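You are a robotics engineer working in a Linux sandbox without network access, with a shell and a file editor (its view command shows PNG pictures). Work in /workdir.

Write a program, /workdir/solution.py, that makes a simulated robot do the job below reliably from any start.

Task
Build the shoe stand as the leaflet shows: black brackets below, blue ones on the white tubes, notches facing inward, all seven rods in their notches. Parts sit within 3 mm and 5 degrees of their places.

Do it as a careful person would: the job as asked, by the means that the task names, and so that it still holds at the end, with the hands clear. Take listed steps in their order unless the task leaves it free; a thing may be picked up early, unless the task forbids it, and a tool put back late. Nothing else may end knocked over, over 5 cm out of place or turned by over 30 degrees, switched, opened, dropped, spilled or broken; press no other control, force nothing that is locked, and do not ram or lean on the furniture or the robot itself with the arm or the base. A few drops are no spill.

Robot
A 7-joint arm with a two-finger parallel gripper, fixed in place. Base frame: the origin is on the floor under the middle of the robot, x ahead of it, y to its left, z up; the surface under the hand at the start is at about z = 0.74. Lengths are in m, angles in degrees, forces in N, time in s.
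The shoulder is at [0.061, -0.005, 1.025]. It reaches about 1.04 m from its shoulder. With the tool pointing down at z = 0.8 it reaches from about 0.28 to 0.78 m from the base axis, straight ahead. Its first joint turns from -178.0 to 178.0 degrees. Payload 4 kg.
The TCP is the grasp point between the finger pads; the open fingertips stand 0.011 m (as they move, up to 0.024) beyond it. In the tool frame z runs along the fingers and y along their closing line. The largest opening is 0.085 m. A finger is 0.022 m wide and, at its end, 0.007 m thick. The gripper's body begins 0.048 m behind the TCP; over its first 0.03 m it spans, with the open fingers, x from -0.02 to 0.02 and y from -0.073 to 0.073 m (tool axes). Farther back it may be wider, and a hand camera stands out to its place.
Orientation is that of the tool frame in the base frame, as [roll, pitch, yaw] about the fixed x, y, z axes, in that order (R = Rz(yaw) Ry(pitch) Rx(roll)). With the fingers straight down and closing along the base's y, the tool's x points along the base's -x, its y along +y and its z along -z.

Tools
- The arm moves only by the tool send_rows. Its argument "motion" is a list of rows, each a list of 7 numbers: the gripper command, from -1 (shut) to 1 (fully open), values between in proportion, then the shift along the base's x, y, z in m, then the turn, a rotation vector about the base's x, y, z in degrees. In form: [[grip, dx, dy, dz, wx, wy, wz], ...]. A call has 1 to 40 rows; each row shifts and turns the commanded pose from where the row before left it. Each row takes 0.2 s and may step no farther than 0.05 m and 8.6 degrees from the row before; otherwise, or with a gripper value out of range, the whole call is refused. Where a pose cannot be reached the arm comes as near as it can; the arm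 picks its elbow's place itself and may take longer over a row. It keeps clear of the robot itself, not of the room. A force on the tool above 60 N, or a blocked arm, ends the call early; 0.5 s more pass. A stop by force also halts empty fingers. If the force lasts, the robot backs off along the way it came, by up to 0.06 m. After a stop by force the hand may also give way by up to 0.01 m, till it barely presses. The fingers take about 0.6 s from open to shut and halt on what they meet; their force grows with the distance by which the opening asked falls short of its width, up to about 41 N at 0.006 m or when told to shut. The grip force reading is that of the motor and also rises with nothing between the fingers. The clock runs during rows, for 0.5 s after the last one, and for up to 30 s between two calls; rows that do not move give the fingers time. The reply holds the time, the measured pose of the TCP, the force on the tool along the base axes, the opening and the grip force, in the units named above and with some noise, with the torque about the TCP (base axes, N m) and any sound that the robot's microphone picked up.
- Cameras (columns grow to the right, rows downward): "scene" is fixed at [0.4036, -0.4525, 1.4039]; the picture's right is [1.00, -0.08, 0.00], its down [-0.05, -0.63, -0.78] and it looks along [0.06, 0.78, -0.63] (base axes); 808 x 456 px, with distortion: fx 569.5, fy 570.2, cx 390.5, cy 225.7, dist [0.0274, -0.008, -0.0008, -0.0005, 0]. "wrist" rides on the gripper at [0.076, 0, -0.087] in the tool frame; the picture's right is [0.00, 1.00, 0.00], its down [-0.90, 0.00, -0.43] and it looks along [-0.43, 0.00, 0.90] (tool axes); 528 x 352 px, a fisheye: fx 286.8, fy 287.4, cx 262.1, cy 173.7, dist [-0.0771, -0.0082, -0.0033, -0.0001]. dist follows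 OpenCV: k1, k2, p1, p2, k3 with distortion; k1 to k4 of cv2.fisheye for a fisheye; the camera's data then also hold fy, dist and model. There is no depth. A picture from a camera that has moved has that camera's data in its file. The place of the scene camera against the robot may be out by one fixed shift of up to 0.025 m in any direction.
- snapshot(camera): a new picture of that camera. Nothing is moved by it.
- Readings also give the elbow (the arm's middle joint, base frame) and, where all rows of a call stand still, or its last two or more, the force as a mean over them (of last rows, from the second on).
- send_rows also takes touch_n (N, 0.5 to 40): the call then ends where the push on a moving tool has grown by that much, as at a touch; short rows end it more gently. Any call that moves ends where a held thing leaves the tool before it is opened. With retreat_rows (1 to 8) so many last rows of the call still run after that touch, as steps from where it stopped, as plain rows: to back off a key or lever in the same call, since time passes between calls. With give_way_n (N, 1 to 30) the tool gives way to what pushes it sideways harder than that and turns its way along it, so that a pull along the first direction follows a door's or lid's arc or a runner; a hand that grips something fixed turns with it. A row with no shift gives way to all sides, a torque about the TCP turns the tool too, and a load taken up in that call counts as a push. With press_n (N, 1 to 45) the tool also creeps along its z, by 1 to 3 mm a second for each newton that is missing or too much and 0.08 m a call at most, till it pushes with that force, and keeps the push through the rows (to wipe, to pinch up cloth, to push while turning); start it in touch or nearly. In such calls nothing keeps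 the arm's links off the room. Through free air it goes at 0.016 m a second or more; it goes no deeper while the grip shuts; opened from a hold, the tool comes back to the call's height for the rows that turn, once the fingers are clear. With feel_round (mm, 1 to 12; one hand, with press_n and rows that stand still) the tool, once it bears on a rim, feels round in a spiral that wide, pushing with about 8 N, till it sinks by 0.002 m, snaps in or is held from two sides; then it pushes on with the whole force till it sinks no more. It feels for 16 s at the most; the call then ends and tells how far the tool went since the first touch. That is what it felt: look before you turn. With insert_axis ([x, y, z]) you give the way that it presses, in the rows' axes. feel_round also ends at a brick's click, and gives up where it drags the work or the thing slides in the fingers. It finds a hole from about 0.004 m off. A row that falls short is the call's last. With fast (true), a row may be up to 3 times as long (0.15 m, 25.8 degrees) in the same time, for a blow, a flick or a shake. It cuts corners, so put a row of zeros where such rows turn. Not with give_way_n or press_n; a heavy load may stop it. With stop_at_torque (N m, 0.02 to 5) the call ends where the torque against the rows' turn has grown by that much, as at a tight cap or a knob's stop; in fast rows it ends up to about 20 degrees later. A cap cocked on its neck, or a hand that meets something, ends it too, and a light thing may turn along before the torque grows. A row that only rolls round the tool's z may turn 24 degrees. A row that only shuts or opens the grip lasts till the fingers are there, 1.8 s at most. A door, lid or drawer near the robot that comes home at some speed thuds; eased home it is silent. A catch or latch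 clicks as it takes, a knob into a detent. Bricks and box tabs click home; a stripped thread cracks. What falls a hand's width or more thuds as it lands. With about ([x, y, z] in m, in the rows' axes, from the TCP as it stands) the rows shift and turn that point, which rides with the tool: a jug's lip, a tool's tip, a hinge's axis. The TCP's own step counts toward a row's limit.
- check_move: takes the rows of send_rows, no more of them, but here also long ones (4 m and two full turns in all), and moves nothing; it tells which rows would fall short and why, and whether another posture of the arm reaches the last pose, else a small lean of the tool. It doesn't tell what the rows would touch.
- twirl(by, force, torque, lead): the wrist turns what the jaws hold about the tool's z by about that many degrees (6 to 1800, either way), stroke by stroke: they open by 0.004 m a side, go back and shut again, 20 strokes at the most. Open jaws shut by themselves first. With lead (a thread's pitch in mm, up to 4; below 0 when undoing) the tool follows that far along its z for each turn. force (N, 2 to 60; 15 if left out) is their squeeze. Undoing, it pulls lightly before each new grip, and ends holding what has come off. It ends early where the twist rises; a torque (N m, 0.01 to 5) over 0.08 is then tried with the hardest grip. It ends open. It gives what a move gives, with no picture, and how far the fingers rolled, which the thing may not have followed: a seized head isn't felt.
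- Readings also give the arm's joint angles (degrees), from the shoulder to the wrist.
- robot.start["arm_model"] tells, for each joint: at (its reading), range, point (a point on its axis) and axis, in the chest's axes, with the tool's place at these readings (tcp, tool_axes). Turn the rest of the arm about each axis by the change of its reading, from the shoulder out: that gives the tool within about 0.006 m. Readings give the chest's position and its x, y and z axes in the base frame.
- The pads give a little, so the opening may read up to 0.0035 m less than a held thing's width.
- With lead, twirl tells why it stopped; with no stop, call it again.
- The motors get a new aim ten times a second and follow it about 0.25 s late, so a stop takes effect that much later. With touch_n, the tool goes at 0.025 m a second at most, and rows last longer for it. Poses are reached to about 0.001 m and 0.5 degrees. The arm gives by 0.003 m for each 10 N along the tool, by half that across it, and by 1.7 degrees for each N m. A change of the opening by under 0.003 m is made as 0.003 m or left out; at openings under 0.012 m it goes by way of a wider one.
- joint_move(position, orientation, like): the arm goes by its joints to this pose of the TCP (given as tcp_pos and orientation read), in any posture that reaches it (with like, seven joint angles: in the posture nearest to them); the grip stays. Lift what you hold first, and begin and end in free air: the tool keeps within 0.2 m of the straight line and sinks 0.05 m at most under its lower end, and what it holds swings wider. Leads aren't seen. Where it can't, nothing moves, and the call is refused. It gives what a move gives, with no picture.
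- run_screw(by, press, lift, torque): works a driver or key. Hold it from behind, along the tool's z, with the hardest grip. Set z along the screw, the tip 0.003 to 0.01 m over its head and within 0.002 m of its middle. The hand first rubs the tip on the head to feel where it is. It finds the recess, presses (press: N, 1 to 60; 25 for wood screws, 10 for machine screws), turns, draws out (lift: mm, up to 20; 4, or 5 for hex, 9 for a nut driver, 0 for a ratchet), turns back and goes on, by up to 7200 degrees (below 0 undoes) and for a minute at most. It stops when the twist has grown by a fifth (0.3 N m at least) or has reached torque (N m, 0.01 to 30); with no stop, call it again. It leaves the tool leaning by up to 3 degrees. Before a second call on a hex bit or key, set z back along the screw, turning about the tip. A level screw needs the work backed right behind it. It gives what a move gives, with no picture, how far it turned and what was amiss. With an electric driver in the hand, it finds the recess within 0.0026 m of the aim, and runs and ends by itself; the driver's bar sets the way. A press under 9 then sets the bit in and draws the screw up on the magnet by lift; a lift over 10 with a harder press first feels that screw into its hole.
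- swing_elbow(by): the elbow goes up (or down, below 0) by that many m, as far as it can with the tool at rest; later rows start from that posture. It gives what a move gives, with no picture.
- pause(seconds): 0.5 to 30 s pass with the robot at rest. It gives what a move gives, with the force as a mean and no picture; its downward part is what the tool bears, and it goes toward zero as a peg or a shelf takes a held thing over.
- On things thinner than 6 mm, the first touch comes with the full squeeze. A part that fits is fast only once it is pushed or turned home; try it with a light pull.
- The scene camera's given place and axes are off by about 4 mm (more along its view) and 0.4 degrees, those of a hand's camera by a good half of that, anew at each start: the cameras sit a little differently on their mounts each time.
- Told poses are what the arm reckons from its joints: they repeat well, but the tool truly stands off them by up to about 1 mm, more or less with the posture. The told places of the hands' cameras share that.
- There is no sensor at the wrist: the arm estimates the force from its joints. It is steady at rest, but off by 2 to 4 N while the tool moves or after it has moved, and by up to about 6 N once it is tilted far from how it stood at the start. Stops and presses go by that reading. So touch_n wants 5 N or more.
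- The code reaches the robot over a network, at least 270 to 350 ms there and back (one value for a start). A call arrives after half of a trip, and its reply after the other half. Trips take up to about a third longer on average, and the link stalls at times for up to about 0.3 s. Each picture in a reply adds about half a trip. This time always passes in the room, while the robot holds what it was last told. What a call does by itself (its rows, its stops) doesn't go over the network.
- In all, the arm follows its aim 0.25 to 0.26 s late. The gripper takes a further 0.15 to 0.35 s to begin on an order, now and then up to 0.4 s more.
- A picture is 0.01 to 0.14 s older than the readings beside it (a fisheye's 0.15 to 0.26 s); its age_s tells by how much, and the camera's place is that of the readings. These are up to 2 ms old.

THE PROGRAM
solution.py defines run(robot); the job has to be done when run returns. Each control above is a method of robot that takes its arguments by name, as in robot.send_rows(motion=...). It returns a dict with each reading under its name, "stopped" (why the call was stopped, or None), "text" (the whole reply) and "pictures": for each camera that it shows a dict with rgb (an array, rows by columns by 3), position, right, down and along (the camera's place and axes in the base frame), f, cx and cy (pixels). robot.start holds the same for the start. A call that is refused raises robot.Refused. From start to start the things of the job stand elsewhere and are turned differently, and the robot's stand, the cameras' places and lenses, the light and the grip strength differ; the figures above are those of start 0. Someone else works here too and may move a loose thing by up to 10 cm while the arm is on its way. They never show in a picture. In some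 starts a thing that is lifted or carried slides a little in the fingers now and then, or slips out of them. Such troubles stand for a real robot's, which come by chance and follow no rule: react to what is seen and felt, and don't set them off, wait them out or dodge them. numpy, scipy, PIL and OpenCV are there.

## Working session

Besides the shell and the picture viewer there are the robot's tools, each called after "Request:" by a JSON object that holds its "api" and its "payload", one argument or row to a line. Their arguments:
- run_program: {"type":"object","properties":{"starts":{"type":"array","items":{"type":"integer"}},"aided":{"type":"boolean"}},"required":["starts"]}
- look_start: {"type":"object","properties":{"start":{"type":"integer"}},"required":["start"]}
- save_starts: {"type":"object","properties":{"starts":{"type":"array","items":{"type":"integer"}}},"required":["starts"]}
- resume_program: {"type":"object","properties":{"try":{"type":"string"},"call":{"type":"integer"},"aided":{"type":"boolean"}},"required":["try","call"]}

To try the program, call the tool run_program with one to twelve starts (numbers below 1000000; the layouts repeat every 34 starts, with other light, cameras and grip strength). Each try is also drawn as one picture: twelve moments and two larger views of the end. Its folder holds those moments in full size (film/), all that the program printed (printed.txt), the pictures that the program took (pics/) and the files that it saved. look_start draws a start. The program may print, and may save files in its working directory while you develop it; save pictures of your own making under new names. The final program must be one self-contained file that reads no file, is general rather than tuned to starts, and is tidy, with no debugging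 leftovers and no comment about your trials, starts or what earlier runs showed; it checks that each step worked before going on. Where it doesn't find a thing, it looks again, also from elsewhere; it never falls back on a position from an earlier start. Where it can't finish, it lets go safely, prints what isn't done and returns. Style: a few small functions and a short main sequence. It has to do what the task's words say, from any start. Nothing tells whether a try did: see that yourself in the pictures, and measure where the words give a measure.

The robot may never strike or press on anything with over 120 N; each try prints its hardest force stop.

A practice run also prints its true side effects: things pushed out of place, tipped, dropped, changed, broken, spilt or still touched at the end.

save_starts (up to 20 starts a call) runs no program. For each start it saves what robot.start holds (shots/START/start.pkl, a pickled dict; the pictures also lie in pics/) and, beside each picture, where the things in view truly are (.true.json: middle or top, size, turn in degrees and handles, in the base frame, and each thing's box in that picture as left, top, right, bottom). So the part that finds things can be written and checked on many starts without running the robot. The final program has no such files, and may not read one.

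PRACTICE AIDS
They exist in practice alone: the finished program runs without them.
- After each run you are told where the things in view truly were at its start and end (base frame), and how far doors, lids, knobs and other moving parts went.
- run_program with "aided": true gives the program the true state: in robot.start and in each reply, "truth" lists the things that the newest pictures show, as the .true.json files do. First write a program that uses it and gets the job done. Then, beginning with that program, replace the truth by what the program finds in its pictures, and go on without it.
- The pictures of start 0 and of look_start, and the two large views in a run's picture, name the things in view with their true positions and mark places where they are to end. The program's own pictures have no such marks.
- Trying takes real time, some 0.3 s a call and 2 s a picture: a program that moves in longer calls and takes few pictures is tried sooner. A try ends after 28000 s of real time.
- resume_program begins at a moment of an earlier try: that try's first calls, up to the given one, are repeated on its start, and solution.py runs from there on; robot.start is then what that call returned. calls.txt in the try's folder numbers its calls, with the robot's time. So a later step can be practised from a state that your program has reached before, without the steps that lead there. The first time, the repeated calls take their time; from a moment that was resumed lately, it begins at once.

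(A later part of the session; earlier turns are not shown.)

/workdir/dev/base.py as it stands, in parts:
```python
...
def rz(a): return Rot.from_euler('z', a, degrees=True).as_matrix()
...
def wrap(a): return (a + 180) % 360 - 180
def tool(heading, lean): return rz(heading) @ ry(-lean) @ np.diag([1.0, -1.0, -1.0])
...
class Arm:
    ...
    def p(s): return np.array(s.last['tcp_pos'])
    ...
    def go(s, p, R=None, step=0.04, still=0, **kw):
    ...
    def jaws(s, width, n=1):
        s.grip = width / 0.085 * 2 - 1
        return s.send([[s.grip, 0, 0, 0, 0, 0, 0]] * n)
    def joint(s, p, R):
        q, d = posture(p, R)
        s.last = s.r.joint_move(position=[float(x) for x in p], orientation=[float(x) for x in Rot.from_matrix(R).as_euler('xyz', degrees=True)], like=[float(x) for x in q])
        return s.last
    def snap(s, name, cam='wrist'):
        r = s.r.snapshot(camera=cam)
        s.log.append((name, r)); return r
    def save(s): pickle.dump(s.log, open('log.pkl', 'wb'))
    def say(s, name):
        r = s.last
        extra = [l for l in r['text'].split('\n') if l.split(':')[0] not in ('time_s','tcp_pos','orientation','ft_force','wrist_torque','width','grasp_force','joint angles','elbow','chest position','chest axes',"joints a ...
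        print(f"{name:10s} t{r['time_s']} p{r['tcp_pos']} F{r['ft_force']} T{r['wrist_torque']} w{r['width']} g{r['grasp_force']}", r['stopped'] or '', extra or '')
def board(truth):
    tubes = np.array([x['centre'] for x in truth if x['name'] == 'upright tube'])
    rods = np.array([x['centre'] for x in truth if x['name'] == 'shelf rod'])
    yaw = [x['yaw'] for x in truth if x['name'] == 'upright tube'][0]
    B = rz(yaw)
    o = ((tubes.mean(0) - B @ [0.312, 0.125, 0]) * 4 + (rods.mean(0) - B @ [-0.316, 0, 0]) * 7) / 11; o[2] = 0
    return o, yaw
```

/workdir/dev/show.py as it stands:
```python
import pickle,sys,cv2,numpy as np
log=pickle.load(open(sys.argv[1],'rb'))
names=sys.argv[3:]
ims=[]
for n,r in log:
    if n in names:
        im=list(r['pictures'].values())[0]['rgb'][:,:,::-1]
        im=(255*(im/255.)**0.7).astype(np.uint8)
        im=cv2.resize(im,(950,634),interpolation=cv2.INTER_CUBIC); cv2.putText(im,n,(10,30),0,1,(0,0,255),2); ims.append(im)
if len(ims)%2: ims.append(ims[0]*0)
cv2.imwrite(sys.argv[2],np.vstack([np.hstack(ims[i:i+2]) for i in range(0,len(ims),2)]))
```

View /workdir/v/a.png

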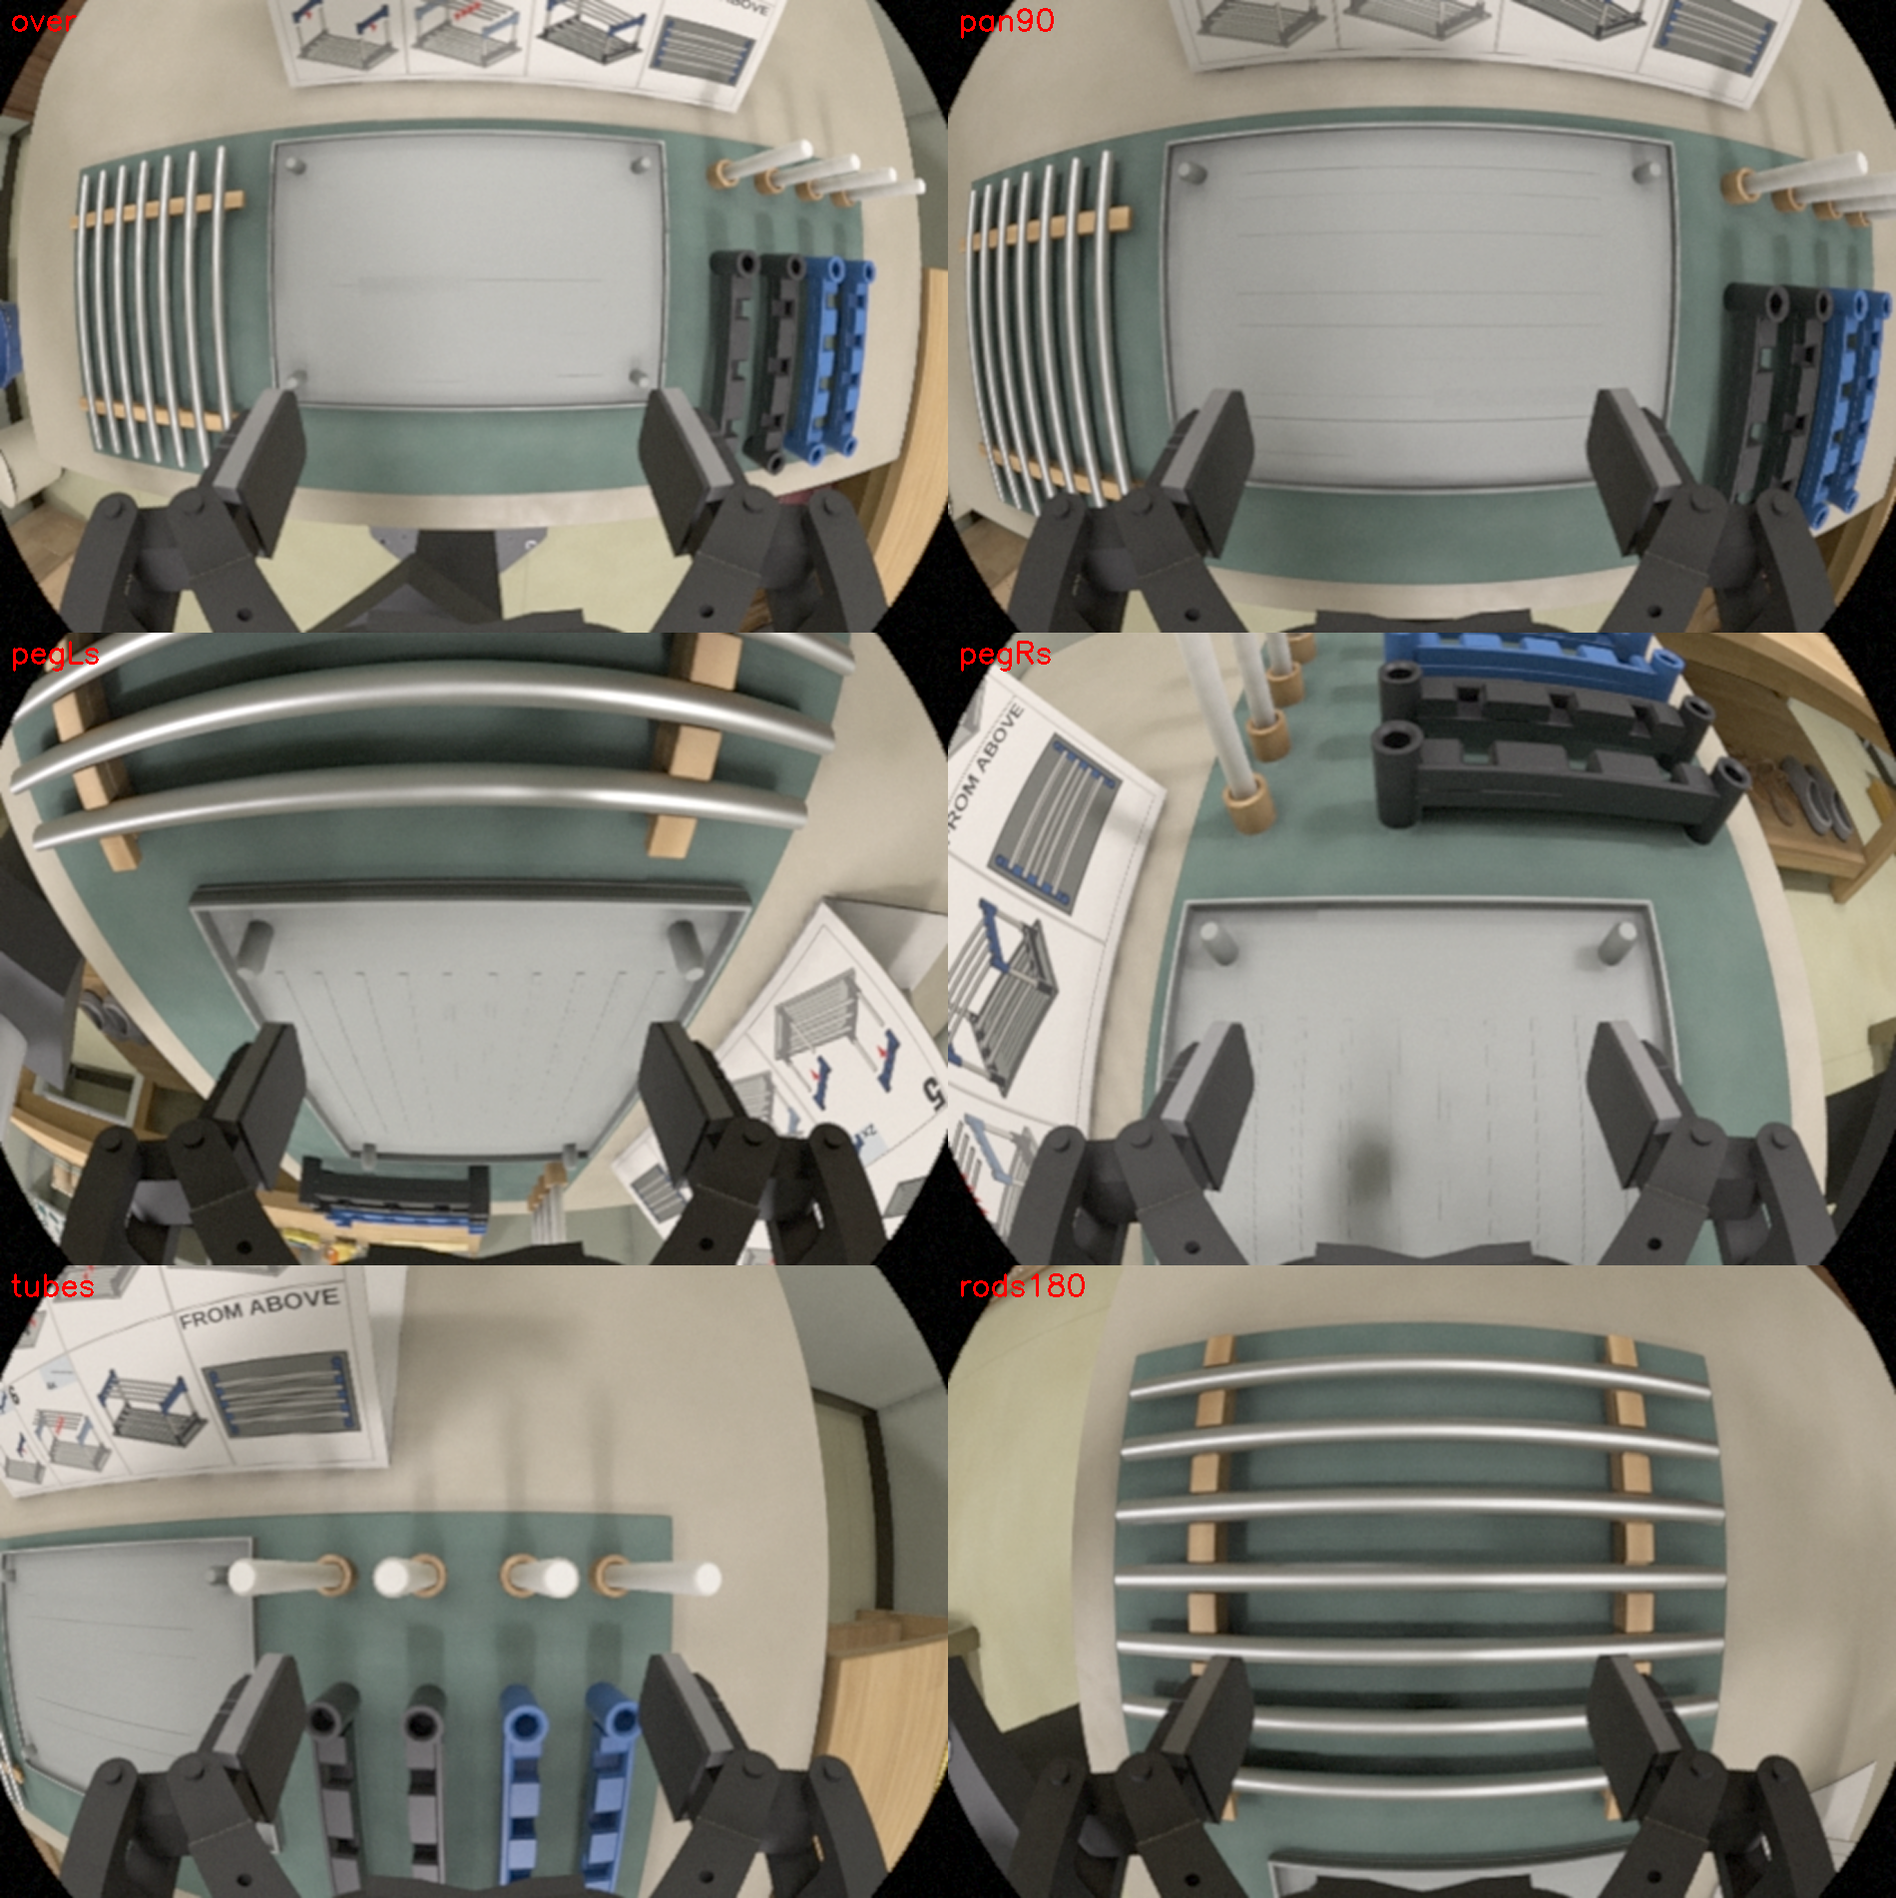

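View /workdir/v/b.png

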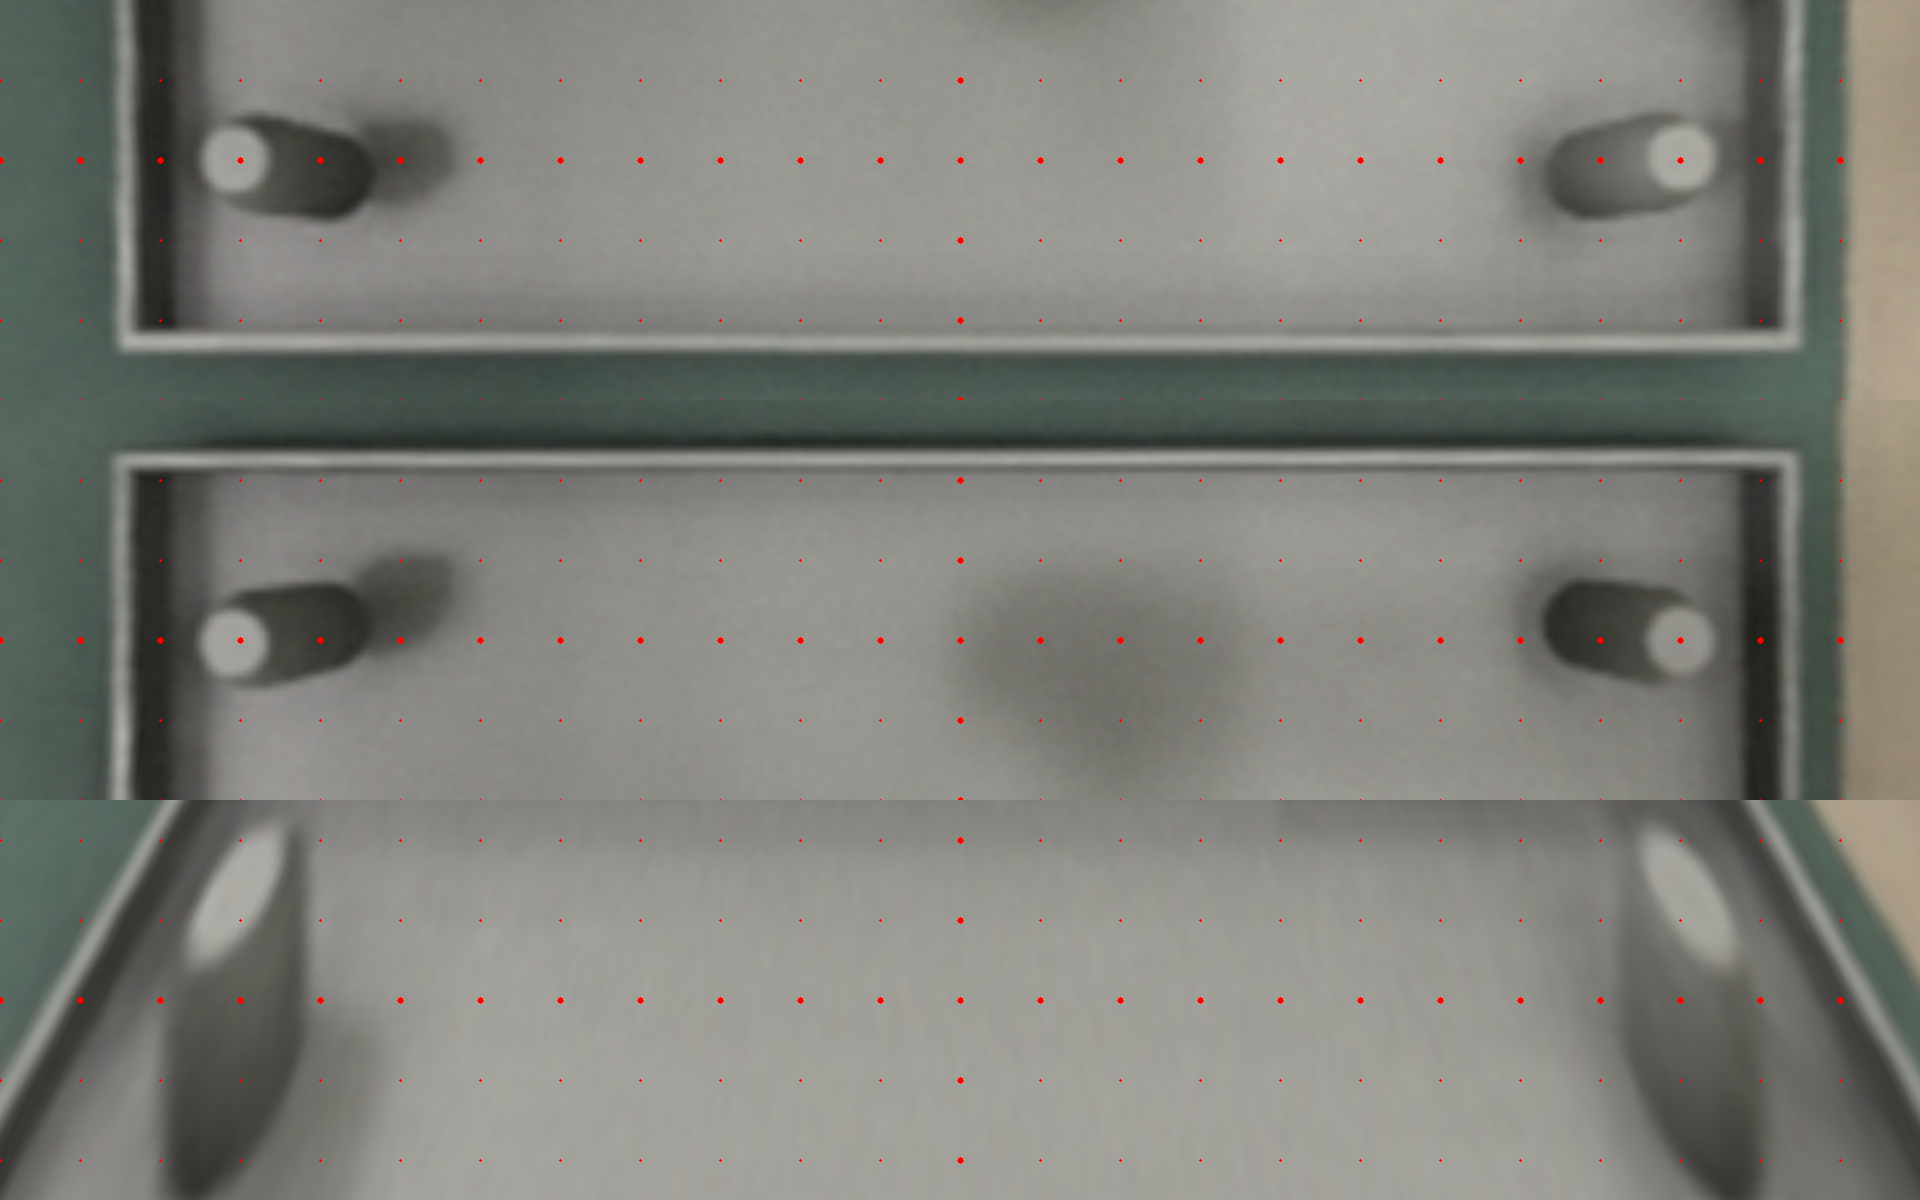

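```bash
cd /workdir; cat dev/base.py > solution.py; cat >> solution.py <<'E'
def run(robot):
    a = Arm(robot)
    tr = robot.start['truth']
    o, yaw = board(tr); B = rz(yaw)
    W = lambda u, v, z: o + B @ [u, v, z]
    Z = np.array([0, 0, 1.0])
    def truth(name, near=None):
        r = a.snap(name)
        t = r['truth']
        if near is not None:
            x = min(t, key=lambda x: np.linalg.norm(np.array(x['centre']) - near))
            print('     TRUTH', x['name'], ((B.T @ (np.array(x['centre']) - o)) * 1000).round(1), wrap(x['yaw'] - yaw), x['tilt'], 'rel tcp', (B.T @ (np.array(x['centre']) - a.p) * 1000).round(1))
        return t
    def hop(p, R, z):
        if a.p[2] < z - 0.005: a.go([a.p[0], a.p[1], z])
        a.go([p[0], p[1], z], R)
    def fine(p, R):
        a.go(p, R, still=1); a.go(p, R, still=1)
    def move(name, src, Rs, dst, Rd, wopen, z, above, force):
        a.jaws(wopen)
        hop(src, Rs, z); fine(src + Z * 0.06, Rs); truth(name + '_pre', src)
        fine(src, Rs); a.say('at')
        a.jaws(0); a.say('shut'); truth(name + '_shut', src)
        a.go(src + Z * 0.04, step=0.01); a.say('lift')
        hop(dst, Rd, max(z, dst[2] + above + 0.02)); fine(dst + Z * above, Rd); a.say('above'); print('    ', (dst + Z * above).round(4)); truth(name + '_above', a.p)
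        for i in range(5):
            a.go(dst + Z * (above - (above + 0.003) * (i + 1) / 5), step=0.003, touch_n=force); a.say('down')
            if a.last['stopped']: break
        print('    dz', round(a.p[2] - dst[2], 4))
        truth(name + '_in', a.p)
        a.jaws(wopen); a.say('open')
        a.go(a.p + Z * 0.06, step=0.02); truth(name + '_done', dst)
        a.save()
    R = tool(yaw + 90, 20)
    a.joint(W(0, 0, 1.02), R)
    move('A', W(0.228, -0.045, 0.786), R, W(-0.145, 0.035, 0.790), R, 0.034, 0.90, 0.03, 30)
    move('B', W(0.284, -0.045, 0.786), R, W(0.145, 0.035, 0.790), R, 0.034, 0.90, 0.03, 30)
    for i, v in enumerate([0.05, 0, -0.05]):
        off = lambda h: -0.013 * tool(h, 20)[:, 2]
        move(f'r{i}', W(-0.22 - 0.032 * i, 0, 0.762) + off(yaw + 90), R, W(0, 0.035 + v, 0.785) + off(yaw + 180), tool(yaw + 180, 20), 0.024, 0.87, 0.02, 15)
    for i, (u, v) in enumerate([(-1, 1), (-1, -1), (1, -1), (1, 1)]):
        move(f't{i}', W(0.228 + 0.056 * i, 0.125, 0.886), R, W(u * 0.145, 0.035 + v * 0.09, 0.886 + 0.028), R, 0.03, 1.06, 0.04, 30)
    move('C', W(0.34, -0.045, 0.786), R, W(-0.145, 0.035, 0.94), R, 0.034, 1.0, 0.03, 30)
    a.snap('scene', 'scene')
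    a.save()
E
```

```text
(no output)
```

Request:
{"api": "run_program", "payload": {
  "starts": [16],
  "aided": true
}}

```text
start 16: the program ran to its end; ended at 361 s after 251 calls; force stops 0; side effects: none; picture: runs/006_start16/film.png
truly, at the start (base frame, m): lower bracket middle [0.529, 0.171, 0.774], turned -45.0 degrees; lower bracket middle [0.569, 0.132, 0.774], turned 135.0 degrees; shelf rod middle [0.244, 0.52, 0.762], turned 45.0 degrees; shelf rod middle [0.221, 0.542, 0.762], turned 45.0 degrees; shelf rod middle [0.199, 0.565, 0.762], turned 45.0 degrees; upright tube middle [0.649, 0.291, 0.821], turned -45.0 degrees; upright tube middle [0.689, 0.252, 0.821], turned -45.0 degrees; upright tube middle [0.728, 0.212, 0.821], turned -45.0 degrees; upright tube middle [0.768, 0.173, 0.821], turned -45.0 degrees; upper bracket middle [0.608, 0.092, 0.774], turned -45.0 degrees; upper bracket middle [0.648, 0.052, 0.774], turned 135.0 degrees; shelf rod middle [0.176, 0.588, 0.762], turned 45.0 degrees; shelf rod middle [0.153, 0.61, 0.762], turned 45.0 degrees; shelf rod middle [0.131, 0.633, 0.762], turned 45.0 degrees; shelf rod middle [0.108, 0.655, 0.762], turned 45.0 degrees; shoe stand kit board middle [0.4, 0.364, 0.755], turned -45.0 degrees
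truly, at the end (base frame, m): lower bracket middle [0.322, 0.492, 0.778], turned -45.0 degrees; lower bracket middle [0.527, 0.287, 0.778], turned 135.0 degrees; shelf rod middle [0.462, 0.425, 0.786], turned 135.0 degrees; shelf rod middle [0.426, 0.389, 0.786], turned 135.0 degrees; shelf rod middle [0.389, 0.353, 0.786], turned 135.0 degrees; upright tube middle [0.386, 0.556, 0.855], turned -45.0 degrees; upright tube middle [0.258, 0.429, 0.855], turned -44.0 degrees; upright tube middle [0.464, 0.223, 0.855], turned -44.0 degrees; upright tube middle [0.591, 0.351, 0.855], turned -44.0 degrees; upper bracket middle [0.322, 0.492, 0.932], turned -45.0 degrees; upper bracket middle [0.648, 0.052, 0.774], turned 135.0 degrees; shelf rod middle [0.176, 0.588, 0.762], turned 45.0 degrees; shelf rod middle [0.153, 0.61, 0.762], turned 45.0 degrees; shelf rod middle [0.131, 0.633, 0.762], turned 45.0 degrees; shelf rod middle [0.108, 0.656, 0.762], turned 45.0 degrees; base pan middle [0.425, 0.39, 0.76], turned -45.0 degrees
   t307.1 p[0.5909, 0.3507, 0.9538] F[1.2, 1.6, 1.3] T[-0.15, 0.06, -0.03] w0.0131 g26.7  
     [0.5904 0.35   0.954 ]
     TRUTH upright tube [144.7 126.1 888. ] 1.0 0 rel tcp [ -0.1   0.3 -65.8]
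down       t309.0 p[0.5908, 0.3496, 0.9455] F[1.1, 1.8, 1.2] T[-0.15, 0.25, 0.25] w0.0131 g26.9  
down       t310.5 p[0.5902, 0.3496, 0.9372] F[0.5, 1.9, 1.2] T[-0.22, 0.14, 0.09] w0.0131 g26.8  
down       t312.9 p[0.5903, 0.3501, 0.929] F[1.2, 0.7, 0.5] T[-0.08, 0.19, 0.0] w0.0131 g26.8  
down       t314.5 p[0.5904, 0.3503, 0.9206] F[1.0, 0.4, 1.8] T[-0.1, 0.21, 0.14] w0.0131 g26.4  
down       t316.2 p[0.5913, 0.3512, 0.9203] F[-0.6, -0.3, 12.7] T[-0.12, 0.21, 0.22] w0.0131 g26.8  
    dz 0.0063
     TRUTH upright tube [144.7 126.1 855. ] 1.0 0 rel tcp [ -0.1  -0.4 -65.3]
open       t318.6 p[0.5915, 0.3512, 0.9203] F[0.4, 0.7, 0.3] T[-0.11, -0.02, -0.03] w0.0301 g0.1  ['mean force: [0.43, 0.56, 0.26]']
     TRUTH upright tube [144.7 126.1 855. ] 1.0 0 rel tcp [-1.000e-01  1.100e+00 -1.154e+02]
     TRUTH upper bracket [339.9 -45.  774. ] 0.0 0 rel tcp [ -0.5   0.1 -72.1]
at         t333.2 p[0.6089, 0.0911, 0.7862] F[3.1, -0.2, -0.8] T[0.12, 0.44, 0.12] w0.0336 g0.0  
shut       t334.7 p[0.6086, 0.0913, 0.786] F[3.0, -0.2, -0.9] T[0.02, 0.49, 0.23] w0.0211 g26.7  ['mean force: [2.98, -0.19, -0.68]']
     TRUTH upper bracket [341.3 -45.  774. ] 0.0 0 rel tcp [  0.5   0.1 -12. ]
lift       t338.0 p[0.6071, 0.0922, 0.825] F[0.2, 1.4, -0.6] T[-0.03, -0.04, -0.08] w0.0208 g26.9  
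above      t347.6 p[0.3214, 0.4914, 0.9701] F[1.0, 1.0, 0.2] T[0.01, -0.01, -0.1] w0.0208 g26.7  
     [0.3217 0.4914 0.97  ]
     TRUTH upper bracket [-145.9   34.9  952. ] 0.0 2 rel tcp [ -0.7   0.1 -18.1]
down       t349.5 p[0.3212, 0.4918, 0.9629] F[1.0, 1.2, 0.9] T[0.0, 0.19, 0.23] w0.0208 g27.0  
down       t351.0 p[0.3215, 0.4923, 0.9573] F[1.0, 2.0, 0.8] T[-0.14, 0.12, 0.0] w0.0208 g26.4  
down       t352.4 p[0.3227, 0.4911, 0.9516] F[0.9, 2.7, 3.4] T[-0.5, 0.47, -0.18] w0.0208 g26.8  
down       t353.8 p[0.3218, 0.4927, 0.9492] F[1.3, 2.0, 11.3] T[-0.4, 0.18, 0.02] w0.0208 g26.2  
down       t355.7 p[0.3228, 0.4941, 0.9486] F[1.7, 1.3, 25.1] T[-0.13, 0.02, -0.06] w0.0208 g26.2  
    dz 0.0086
     TRUTH upper bracket [-145.9   37.7  932. ] 0.0 0 rel tcp [  0.2   0.1 -16.6]
open       t358.6 p[0.3225, 0.494, 0.9488] F[1.4, 1.9, 0.2] T[-0.17, 0.15, 0.01] w0.0346 g0.0  ['mean force: [1.49, 1.78, 0.47]']
     TRUTH upper bracket [-145.2   35.6  932. ] 0.0 0 rel tcp [ -1.4   2.4 -58.7]
```

```bash
cd /workdir; sed -e "s/'mean force[^']*'//" runs/006*/printed.txt | cut -c1-260
```

```text
     TRUTH lower bracket [228.2 -45.  774. ] 0.0 0 rel tcp [ -0.1  -0.1 -72.4]
at         t16.7 p[0.5289, 0.1714, 0.7863] F[1.3, 0.3, 0.6] T[-0.01, 0.14, 0.02] w0.0346 g0.1  
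shut       t18.1 p[0.5289, 0.1714, 0.7862] F[1.1, 0.5, 0.5] T[0.0, 0.09, 0.05] w0.0211 g26.8  []
     TRUTH lower bracket [228.2 -45.  774. ] 0.0 0 rel tcp [  0.4  -0.2 -12.2]
lift       t20.2 p[0.5294, 0.1712, 0.8269] F[0.8, 1.4, -2.5] T[-0.09, 0.22, -0.04] w0.0211 g26.9  
above      t27.3 p[0.3219, 0.491, 0.8197] F[1.5, 0.7, 1.6] T[-0.03, 0.32, 0.21] w0.0211 g26.9  
     [0.3217 0.4914 0.82  ]
     TRUTH lower bracket [-144.5   34.9  808. ] 0.0 0 rel tcp [  0.1   0.1 -11.7]
down       t29.2 p[0.3222, 0.4916, 0.8128] F[1.8, 0.0, 2.5] T[0.0, 0.25, 0.13] w0.0211 g26.8  
down       t30.6 p[0.3215, 0.4913, 0.8078] F[2.5, 1.0, 2.0] T[-0.19, 0.21, 0.11] w0.0211 g26.5  
down       t32.0 p[0.3218, 0.4914, 0.8005] F[2.6, 1.1, 1.6] T[-0.25, 0.31, 0.31] w0.0208 g26.8  
down       t33.5 p[0.3218, 0.4915, 0.7937] F[2.8, 0.7, 1.3] T[-0.01, 0.44, 0.15] w0.0208 g26.4  
down       t35.0 p[0.322, 0.4917, 0.7898] F[1.7, -1.4, 9.4] T[-0.29, 0.48, -0.02] w0.0208 g26.8  
    dz -0.0002
     TRUTH lower bracket [-145.2   35.6  778. ] 0.0 0 rel tcp [ -0.2   0.2 -11.8]
open       t37.3 p[0.322, 0.4917, 0.7898] F[3.1, 1.1, 2.9] T[-0.2, 0.42, 0.01] w0.0339 g0.0  []
     TRUTH lower bracket [-145.2   35.6  778. ] 0.0 0 rel tcp [ -0.4   0.5 -69.4]
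     TRUTH lower bracket [284.  -44.3 774. ] -180.0 0 rel tcp [ -0.5   1.1 -71.9]
at         t50.9 p[0.5685, 0.1319, 0.7866] F[1.8, 1.5, 0.4] T[-0.13, 0.4, 0.08] w0.0339 g0.0  
shut       t52.4 p[0.5685, 0.1322, 0.7852] F[1.9, 1.5, 1.4] T[-0.27, 0.48, 0.05] w0.0208 g26.6  []
     TRUTH lower bracket [284.  -44.3 774. ] -180.0 0 rel tcp [  0.5   0.2 -11.2]
lift       t54.8 p[0.5687, 0.1317, 0.8269] F[0.5, 0.5, -0.6] T[0.13, 0.1, -0.14] w0.0208 g27.1  
above      t60.5 p[0.5267, 0.287, 0.8198] F[2.3, -0.4, -0.3] T[0.21, 0.27, -0.02] w0.0208 g26.8  
     [0.5267 0.2864 0.82  ]
     TRUTH lower bracket [144.   34.9 809. ] -180.0 0 rel tcp [ -0.5  -0.5 -10.8]
down       t62.5 p[0.5265, 0.2861, 0.8145] F[1.0, -1.7, 0.9] T[0.36, 0.12, 0.23] w0.0208 g26.9  
down       t63.9 p[0.527, 0.2865, 0.8068] F[1.7, -1.4, 1.9] T[0.23, 0.28, 0.27] w0.0208 g26.7  
down       t65.4 p[0.5271, 0.2867, 0.8] F[0.8, -0.1, 1.6] T[0.06, 0.1, 0.19] w0.0208 g26.8  
down       t66.8 p[0.527, 0.2865, 0.7939] F[1.6, 1.2, 2.4] T[-0.17, 0.36, 0.12] w0.0208 g26.7  
down       t68.3 p[0.5272, 0.2868, 0.7891] F[0.1, -0.8, 5.2] T[0.3, 0.14, 0.13] w0.0208 g27.0  
    dz -0.0009
     TRUTH lower bracket [144.7  35.6 778. ] -180.0 0 rel tcp [ -0.3  -0.  -11.1]
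open       t70.7 p[0.5272, 0.2867, 0.7891] F[1.1, -0.5, 1.5] T[0.06, 0.31, 0.1] w0.0339 g0.1  []
     TRUTH lower bracket [145.5  34.9 778. ] -180.0 0 rel tcp [  1.    0.6 -68.8]
     TRUTH shelf rod [-2.201e+02  3.000e-01  7.620e+02] 90.0 0 rel tcp [ -0.5   4.2 -71.8]
at         t83.8 p[0.2401, 0.5173, 0.7744] F[1.7, 0.6, -0.1] T[0.0, 0.25, 0.01] w0.024 g0.1  
shut       t85.2 p[0.2402, 0.517, 0.7739] F[1.9, 0.6, -0.1] T[0.0, 0.33, 0.08] w0.0115 g26.7  []
     TRUTH shelf rod [-2.208e+02 -4.000e-01  7.620e+02] 90.0 1 rel tcp [ -0.1   4.1 -11.9]
lift       t87.6 p[0.2413, 0.5166, 0.8149] F[1.0, 0.4, 0.6] T[-0.09, 0.07, -0.06] w0.0115 g26.1  
above      t94.9 p[0.463, 0.4215, 0.8172] F[1.1, -0.1, 0.3] T[0.03, 0.26, 0.11] w0.0122 g27.4  
     [0.4627 0.4211 0.8172]
     TRUTH shelf rod [5.00e-01 8.51e+01 8.05e+02] -180.0 1 rel tcp [ -3.9  -0.4 -12.2]
down       t96.7 p[0.4628, 0.421, 0.8123] F[1.7, -0.1, 1.7] T[-0.02, 0.2, 0.07] w0.0122 g26.8  
down       t97.9 p[0.4627, 0.4213, 0.8081] F[1.6, 1.1, 1.6] T[-0.09, 0.18, 0.2] w0.0122 g27.0  
down       t99.2 p[0.4633, 0.4212, 0.8042] F[2.5, 2.5, 1.9] T[-0.04, 0.01, 0.17] w0.0122 g26.5  
down       t100.4 p[0.463, 0.4215, 0.7993] F[3.6, 3.6, 2.7] T[0.06, 0.13, 0.18] w0.0122 g27.3  
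down       t101.7 p[0.4631, 0.4215, 0.7981] F[2.2, 1.5, 9.3] T[0.01, 0.17, 0.1] w0.0122 g26.6  
    dz 0.0009
     TRUTH shelf rod [5.00e-01 8.51e+01 7.86e+02] -180.0 0 rel tcp [ -4.   -0.4 -12.1]
open       t104.0 p[0.463, 0.4214, 0.798] F[1.4, 0.7, 1.7] T[-0.09, 0.14, 0.08] w0.0237 g0.1  []
     TRUTH shelf rod [5.00e-01 8.51e+01 7.86e+02] -180.0 0 rel tcp [ -3.6   1.1 -67.3]
     TRUTH shelf rod [-2.526e+02  3.000e-01  7.620e+02] 90.0 0 rel tcp [ -0.9   4.7 -71.8]
at         t117.3 p[0.2181, 0.5394, 0.7742] F[2.2, 1.3, -0.4] T[-0.09, 0.33, 0.06] w0.0237 g0.1  
shut       t119.0 p[0.2182, 0.5394, 0.7741] F[2.5, 1.5, -0.4] T[-0.1, 0.33, 0.08] w0.0122 g27.1  []
     TRUTH shelf rod [-2.526e+02  3.000e-01  7.620e+02] 90.0 0 rel tcp [ -0.6   4.5 -12.1]
lift       t121.3 p[0.2168, 0.5392, 0.8146] F[1.4, 0.9, -1.0] T[0.03, 0.26, -0.1] w0.0122 g27.1  
above      t128.5 p[0.428, 0.3861, 0.8168] F[1.1, 0.2, -1.4] T[0.13, 0.21, 0.04] w0.0122 g26.9  
     [0.4274 0.3858 0.8172]
     TRUTH shelf rod [5.00e-01 3.56e+01 8.05e+02] -180.0 0 rel tcp [ -4.2  -0.1 -11.8]
down       t130.2 p[0.4267, 0.3862, 0.8128] F[1.6, 1.2, -0.7] T[0.01, 0.21, 0.12] w0.0122 g27.0  
down       t131.6 p[0.4273, 0.3852, 0.8072] F[0.4, 2.3, -0.9] T[-0.1, 0.1, 0.2] w0.0122 g26.6  
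down       t132.8 p[0.4271, 0.3865, 0.8037] F[0.2, 1.5, -0.2] T[-0.18, -0.02, 0.25] w0.0122 g27.0  
down       t134.1 p[0.4279, 0.3848, 0.7992] F[1.0, 1.7, 1.1] T[-0.09, 0.26, 0.15] w0.0122 g26.3  
down       t135.3 p[0.4278, 0.3859, 0.798] F[1.3, 0.3, 8.3] T[-0.06, 0.3, 0.12] w0.0122 g26.7  
    dz 0.0008
     TRUTH shelf rod [5.00e-01 3.56e+01 7.86e+02] -180.0 0 rel tcp [ -4.2   0.2 -12. ]
open       t137.7 p[0.4277, 0.3858, 0.798] F[1.7, 1.6, 1.2] T[-0.09, 0.21, 0.1] w0.0237 g0.1  []
     TRUTH shelf rod [5.00e-01 3.56e+01 7.86e+02] -180.0 0 rel tcp [ -3.3   1.1 -68.4]
     TRUTH shelf rod [-2.845e+02 -4.000e-01  7.620e+02] 90.0 0 rel tcp [  0.1   4.2 -72.9]
at         t150.9 p[0.1955, 0.5616, 0.7737] F[2.3, 0.3, 1.2] T[-0.03, 0.23, 0.05] w0.0237 g0.0  
shut       t152.4 p[0.1954, 0.5614, 0.7747] F[2.5, 0.2, 2.1] T[-0.14, 0.38, 0.09] w0.0122 g27.0  []
     TRUTH shelf rod [-2.838e+02  3.000e-01  7.620e+02] 90.0 0 rel tcp [  0.    5.1 -12.7]
lift       t154.6 p[0.1957, 0.5624, 0.814] F[0.0, 0.9, 0.5] T[0.0, -0.01, -0.18] w0.0122 g26.6  
above      t161.8 p[0.3926, 0.35, 0.8167] F[-0.6, 2.2, -0.4] T[-0.3, -0.05, 0.09] w0.0122 g27.0  
     [0.392  0.3504 0.8172]
     TRUTH shelf rod [  1.2 -14.6 804. ] -180.0 0 rel tcp [ -4.    0.3 -12.7]
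down       t163.7 p[0.3918, 0.35, 0.8133] F[-0.5, 1.9, -0.2] T[-0.18, -0.07, 0.02] w0.0122 g26.2  
down       t164.9 p[0.3916, 0.3507, 0.8088] F[-1.9, 0.4, 0.9] T[0.06, -0.13, 0.3] w0.0122 g27.0  
down       t166.1 p[0.3915, 0.3502, 0.8044] F[-3.7, -0.1, 4.8] T[0.01, 0.11, 0.12] w0.0122 g27.2  
down       t167.4 p[0.3915, 0.3502, 0.8041] F[-6.7, -4.2, 16.2] T[-0.1, 0.12, 0.14] w0.0122 g26.7  
down       t169.2 p[0.3923, 0.35, 0.7969] F[-3.2, -1.1, 1.8] T[-0.14, 0.06, 0.14] w0.0122 g26.6 stopped in row 4: the force on the tool changed by as much as was asked; the commanded pose now lies on the row's line, as far along as the tool got ["stopped in ro
    dz -0.0003
     TRUTH shelf rod [ 5.00e-01 -1.53e+01  7.86e+02] -180.0 1 rel tcp [ -4.5  -0.2 -10.9]
open       t171.5 p[0.3924, 0.3501, 0.797] F[-1.2, 1.9, 0.3] T[-0.15, -0.05, 0.01] w0.0237 g0.0  []
     TRUTH shelf rod [ 5.00e-01 -1.53e+01  7.86e+02] -180.0 1 rel tcp [ -4.9  -1.8 -71.4]
     TRUTH upright tube [228.2 124.7 821. ] 0.0 0 rel tcp [-4.000e-01  1.000e-01 -1.244e+02]
at         t186.5 p[0.6492, 0.2919, 0.8864] F[0.3, 1.3, 0.5] T[-0.03, 0.07, -0.06] w0.0294 g0.1  
shut       t187.9 p[0.6492, 0.2917, 0.8861] F[0.1, 1.0, 0.8] T[-0.02, 0.05, -0.05] w0.0131 g27.1  []
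     TRUTH upright tube [227.5 125.4 821. ] 0.0 0 rel tcp [ -0.4   0.1 -65.1]
lift       t190.1 p[0.6491, 0.2917, 0.9257] F[1.9, -0.4, -1.5] T[0.18, 0.17, 0.0] w0.0131 g27.0  
above      t199.0 p[0.385, 0.5555, 0.9543] F[2.2, 0.3, 1.3] T[0.03, 0.36, 0.03] w0.0131 g26.9  
     [0.3853 0.5551 0.954 ]
     TRUTH upright tube [-145.2  124.7  889. ] 0.0 0 rel tcp [  0.4  -0.4 -65.3]
down       t201.0 p[0.3851, 0.5545, 0.9449] F[2.2, 1.2, 1.3] T[-0.14, 0.35, 0.06] w0.0131 g26.7  
down       t202.5 p[0.3853, 0.5551, 0.9367] F[2.4, 1.4, 1.2] T[-0.07, 0.22, 0.1] w0.0131 g26.8  
down       t203.9 p[0.3857, 0.5559, 0.9279] F[2.3, 1.3, 1.3] T[-0.09, 0.36, 0.18] w0.0131 g27.1  
down       t205.4 p[0.3854, 0.5549, 0.92] F[2.2, 1.3, 1.5] T[-0.05, 0.33, 0.06] w0.0131 g26.7  
down       t207.1 p[0.3865, 0.5554, 0.92] F[2.6, -0.5, 12.1] T[-0.14, 0.17, 0.1] w0.0131 g26.4  
    dz 0.006
     TRUTH upright tube [-144.5  125.4  855. ] 0.0 0 rel tcp [ -0.1  -0.6 -65. ]
open       t209.5 p[0.3862, 0.5553, 0.92] F[2.8, 1.0, 0.9] T[-0.09, 0.36, 0.14] w0.0301 g0.0  []
     TRUTH upright tube [-144.5  125.4  855. ] 0.0 0 rel tcp [ 1.00e-01  7.00e-01 -1.16e+02]
     TRUTH upright tube [284.  125.4 821. ] 0.0 0 rel tcp [ 4.000e-01  1.000e-01 -1.242e+02]
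at         t223.2 p[0.6886, 0.2518, 0.8866] F[0.0, 2.0, 1.3] T[-0.26, 0.17, 0.01] w0.0301 g0.1  
shut       t224.8 p[0.6886, 0.2518, 0.8865] F[0.0, 1.9, 1.2] T[-0.25, 0.16, 0.01] w0.0131 g27.2  []
     TRUTH upright tube [284.  125.4 821. ] 0.0 0 rel tcp [  0.1   0.4 -65.5]
lift       t227.0 p[0.6887, 0.252, 0.9266] F[0.8, -0.1, 0.1] T[0.06, 0.08, -0.04] w0.0131 g27.2  
above      t234.9 p[0.2587, 0.4281, 0.9542] F[-0.1, 1.6, 0.3] T[-0.08, -0.03, -0.14] w0.0131 g26.7  
     [0.258  0.4278 0.954 ]
     TRUTH upright tube [-144.5  -54.2  889. ] 0.0 0 rel tcp [  0.3   0.1 -65.2]
down       t236.8 p[0.2575, 0.428, 0.9455] F[0.0, 1.6, 1.6] T[-0.19, 0.03, 0.13] w0.0131 g27.4  
down       t238.3 p[0.2584, 0.4273, 0.9367] F[0.1, 1.1, 1.4] T[0.12, -0.02, 0.05] w0.0131 g26.8  
down       t239.8 p[0.2588, 0.4275, 0.9291] F[0.1, 1.4, 2.1] T[-0.07, 0.18, -0.02] w0.0131 g27.2  
down       t241.4 p[0.2574, 0.4285, 0.9203] F[1.6, 0.4, 4.8] T[-0.03, 0.16, 0.17] w0.0131 g26.7  
down       t243.1 p[0.2582, 0.4295, 0.9204] F[1.0, -0.5, 17.6] T[-0.09, 0.25, 0.13] w0.0131 g26.8  
    dz 0.0064
     TRUTH upright tube [-145.9  -54.2  855. ] 0.0 1 rel tcp [  0.2  -0.5 -65.4]
open       t245.5 p[0.258, 0.4304, 0.9201] F[1.6, 0.2, 1.6] T[0.16, 0.29, 0.04] w0.0301 g0.2  []
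     TRUTH upright tube [-145.9  -54.2  855. ] 0.0 0 rel tcp [  -1.1    0.9 -114.9]
     TRUTH upright tube [339.9 124.7 821. ] 0.0 0 rel tcp [-1.000e-01 -8.000e-01 -1.249e+02]
at         t261.1 p[0.7289, 0.2129, 0.8856] F[2.1, 1.0, 1.0] T[-0.02, 0.34, -0.05] w0.0294 g0.1  
shut       t262.6 p[0.7289, 0.2128, 0.8856] F[2.0, 0.7, 0.8] T[0.01, 0.31, -0.04] w0.0131 g27.2  []
     TRUTH upright tube [339.9 124.7 821. ] 0.0 0 rel tcp [ -0.1  -1.2 -64.6]
lift       t264.9 p[0.7277, 0.2122, 0.9267] F[1.7, 2.0, -0.6] T[-0.12, 0.28, -0.07] w0.0131 g26.2  
above      t271.9 p[0.4633, 0.223, 0.9545] F[2.3, 2.0, 1.3] T[-0.25, 0.35, 0.09] w0.0131 g26.9  
     [0.4631 0.2227 0.954 ]
     TRUTH upright tube [145.5 -55.6 890. ] 0.0 0 rel tcp [  0.5  -0.9 -64.5]
down       t274.0 p[0.4638, 0.2221, 0.9444] F[1.4, 1.6, 1.4] T[-0.22, 0.25, 0.09] w0.0131 g26.8  
down       t275.4 p[0.4633, 0.2228, 0.9365] F[1.7, 1.2, 1.5] T[0.16, 0.16, -0.01] w0.0131 g26.9  
down       t276.9 p[0.4631, 0.2228, 0.9282] F[1.7, 0.7, 2.7] T[-0.09, 0.24, 0.14] w0.0131 g26.4  
down       t278.3 p[0.4624, 0.223, 0.9197] F[2.9, 1.1, 2.5] T[0.08, 0.33, 0.19] w0.0131 g26.5  
down       t279.8 p[0.4643, 0.2233, 0.9195] F[0.0, 0.5, 16.0] T[0.02, 0.33, 0.26] w0.0131 g26.7  
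    dz 0.0055
     TRUTH upright tube [145.5 -54.2 855. ] 0.0 0 rel tcp [  0.   -0.4 -64.5]
open       t282.1 p[0.4642, 0.2234, 0.9195] F[1.7, 1.2, 2.0] T[-0.16, 0.24, 0.04] w0.0301 g0.0  []
     TRUTH upright tube [145.5 -54.2 855. ] 0.0 0 rel tcp [   0.6    1.  -116.5]
     TRUTH upright tube [395.8 125.4 821. ] 0.0 0 rel tcp [ 1.000e-01 -1.000e-01 -1.255e+02]
at         t295.7 p[0.7681, 0.1727, 0.8866] F[2.2, 0.2, -0.3] T[0.14, 0.25, -0.06] w0.0301 g0.0  
shut       t297.2 p[0.7681, 0.1727, 0.8866] F[1.9, 0.3, -0.5] T[0.14, 0.23, -0.07] w0.0131 g26.5  []
     TRUTH upright tube [396.5 124.7 821. ] 0.0 0 rel tcp [  0.4  -0.6 -65.6]
lift       t300.1 p[0.7673, 0.1727, 0.9239] F[1.8, 1.1, 0.0] T[-0.08, 0.14, -0.04] w0.0131 g26.9  
above      t307.1 p[0.5909, 0.3507, 0.9538] F[1.2, 1.6, 1.3] T[-0.15, 0.06, -0.03] w0.0131 g26.7  
     [0.5904 0.35   0.954 ]
     TRUTH upright tube [144.7 126.1 888. ] 1.0 0 rel tcp [ -0.1   0.3 -65.8]
down       t309.0 p[0.5908, 0.3496, 0.9455] F[1.1, 1.8, 1.2] T[-0.15, 0.25, 0.25] w0.0131 g26.9  
down       t310.5 p[0.5902, 0.3496, 0.9372] F[0.5, 1.9, 1.2] T[-0.22, 0.14, 0.09] w0.0131 g26.8  
down       t312.9 p[0.5903, 0.3501, 0.929] F[1.2, 0.7, 0.5] T[-0.08, 0.19, 0.0] w0.0131 g26.8  
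down       t314.5 p[0.5904, 0.3503, 0.9206] F[1.0, 0.4, 1.8] T[-0.1, 0.21, 0.14] w0.0131 g26.4  
down       t316.2 p[0.5913, 0.3512, 0.9203] F[-0.6, -0.3, 12.7] T[-0.12, 0.21, 0.22] w0.0131 g26.8  
    dz 0.0063
     TRUTH upright tube [144.7 126.1 855. ] 1.0 0 rel tcp [ -0.1  -0.4 -65.3]
open       t318.6 p[0.5915, 0.3512, 0.9203] F[0.4, 0.7, 0.3] T[-0.11, -0.02, -0.03] w0.0301 g0.1  []
     TRUTH upright tube [144.7 126.1 855. ] 1.0 0 rel tcp [-1.000e-01  1.100e+00 -1.154e+02]
     TRUTH upper bracket [339.9 -45.  774. ] 0.0 0 rel tcp [ -0.5   0.1 -72.1]
at         t333.2 p[0.6089, 0.0911, 0.7862] F[3.1, -0.2, -0.8] T[0.12, 0.44, 0.12] w0.0336 g0.0  
shut       t334.7 p[0.6086, 0.0913, 0.786] F[3.0, -0.2, -0.9] T[0.02, 0.49, 0.23] w0.0211 g26.7  []
     TRUTH upper bracket [341.3 -45.  774. ] 0.0 0 rel tcp [  0.5   0.1 -12. ]
lift       t338.0 p[0.6071, 0.0922, 0.825] F[0.2, 1.4, -0.6] T[-0.03, -0.04, -0.08] w0.0208 g26.9  
above      t347.6 p[0.3214, 0.4914, 0.9701] F[1.0, 1.0, 0.2] T[0.01, -0.01, -0.1] w0.0208 g26.7  
     [0.3217 0.4914 0.97  ]
     TRUTH upper bracket [-145.9   34.9  952. ] 0.0 2 rel tcp [ -0.7   0.1 -18.1]
down       t349.5 p[0.3212, 0.4918, 0.9629] F[1.0, 1.2, 0.9] T[0.0, 0.19, 0.23] w0.0208 g27.0  
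down       t351.0 p[0.3215, 0.4923, 0.9573] F[1.0, 2.0, 0.8] T[-0.14, 0.12, 0.0] w0.0208 g26.4  
down       t352.4 p[0.3227, 0.4911, 0.9516] F[0.9, 2.7, 3.4] T[-0.5, 0.47, -0.18] w0.0208 g26.8  
down       t353.8 p[0.3218, 0.4927, 0.9492] F[1.3, 2.0, 11.3] T[-0.4, 0.18, 0.02] w0.0208 g26.2  
down       t355.7 p[0.3228, 0.4941, 0.9486] F[1.7, 1.3, 25.1] T[-0.13, 0.02, -0.06] w0.0208 g26.2  
    dz 0.0086
     TRUTH upper bracket [-145.9   37.7  932. ] 0.0 0 rel tcp [  0.2   0.1 -16.6]
open       t358.6 p[0.3225, 0.494, 0.9488] F[1.4, 1.9, 0.2] T[-0.17, 0.15, 0.01] w0.0346 g0.0  []
     TRUTH upper bracket [-145.2   35.6  932. ] 0.0 0 rel tcp [ -1.4   2.4 -58.7]
```

```bash
cd /workdir; python3 dev/show.py runs/006_start16/log.pkl v/a.png A_above r1_above t0_above t2_above C_above C_done
```

```text
(no output)
```

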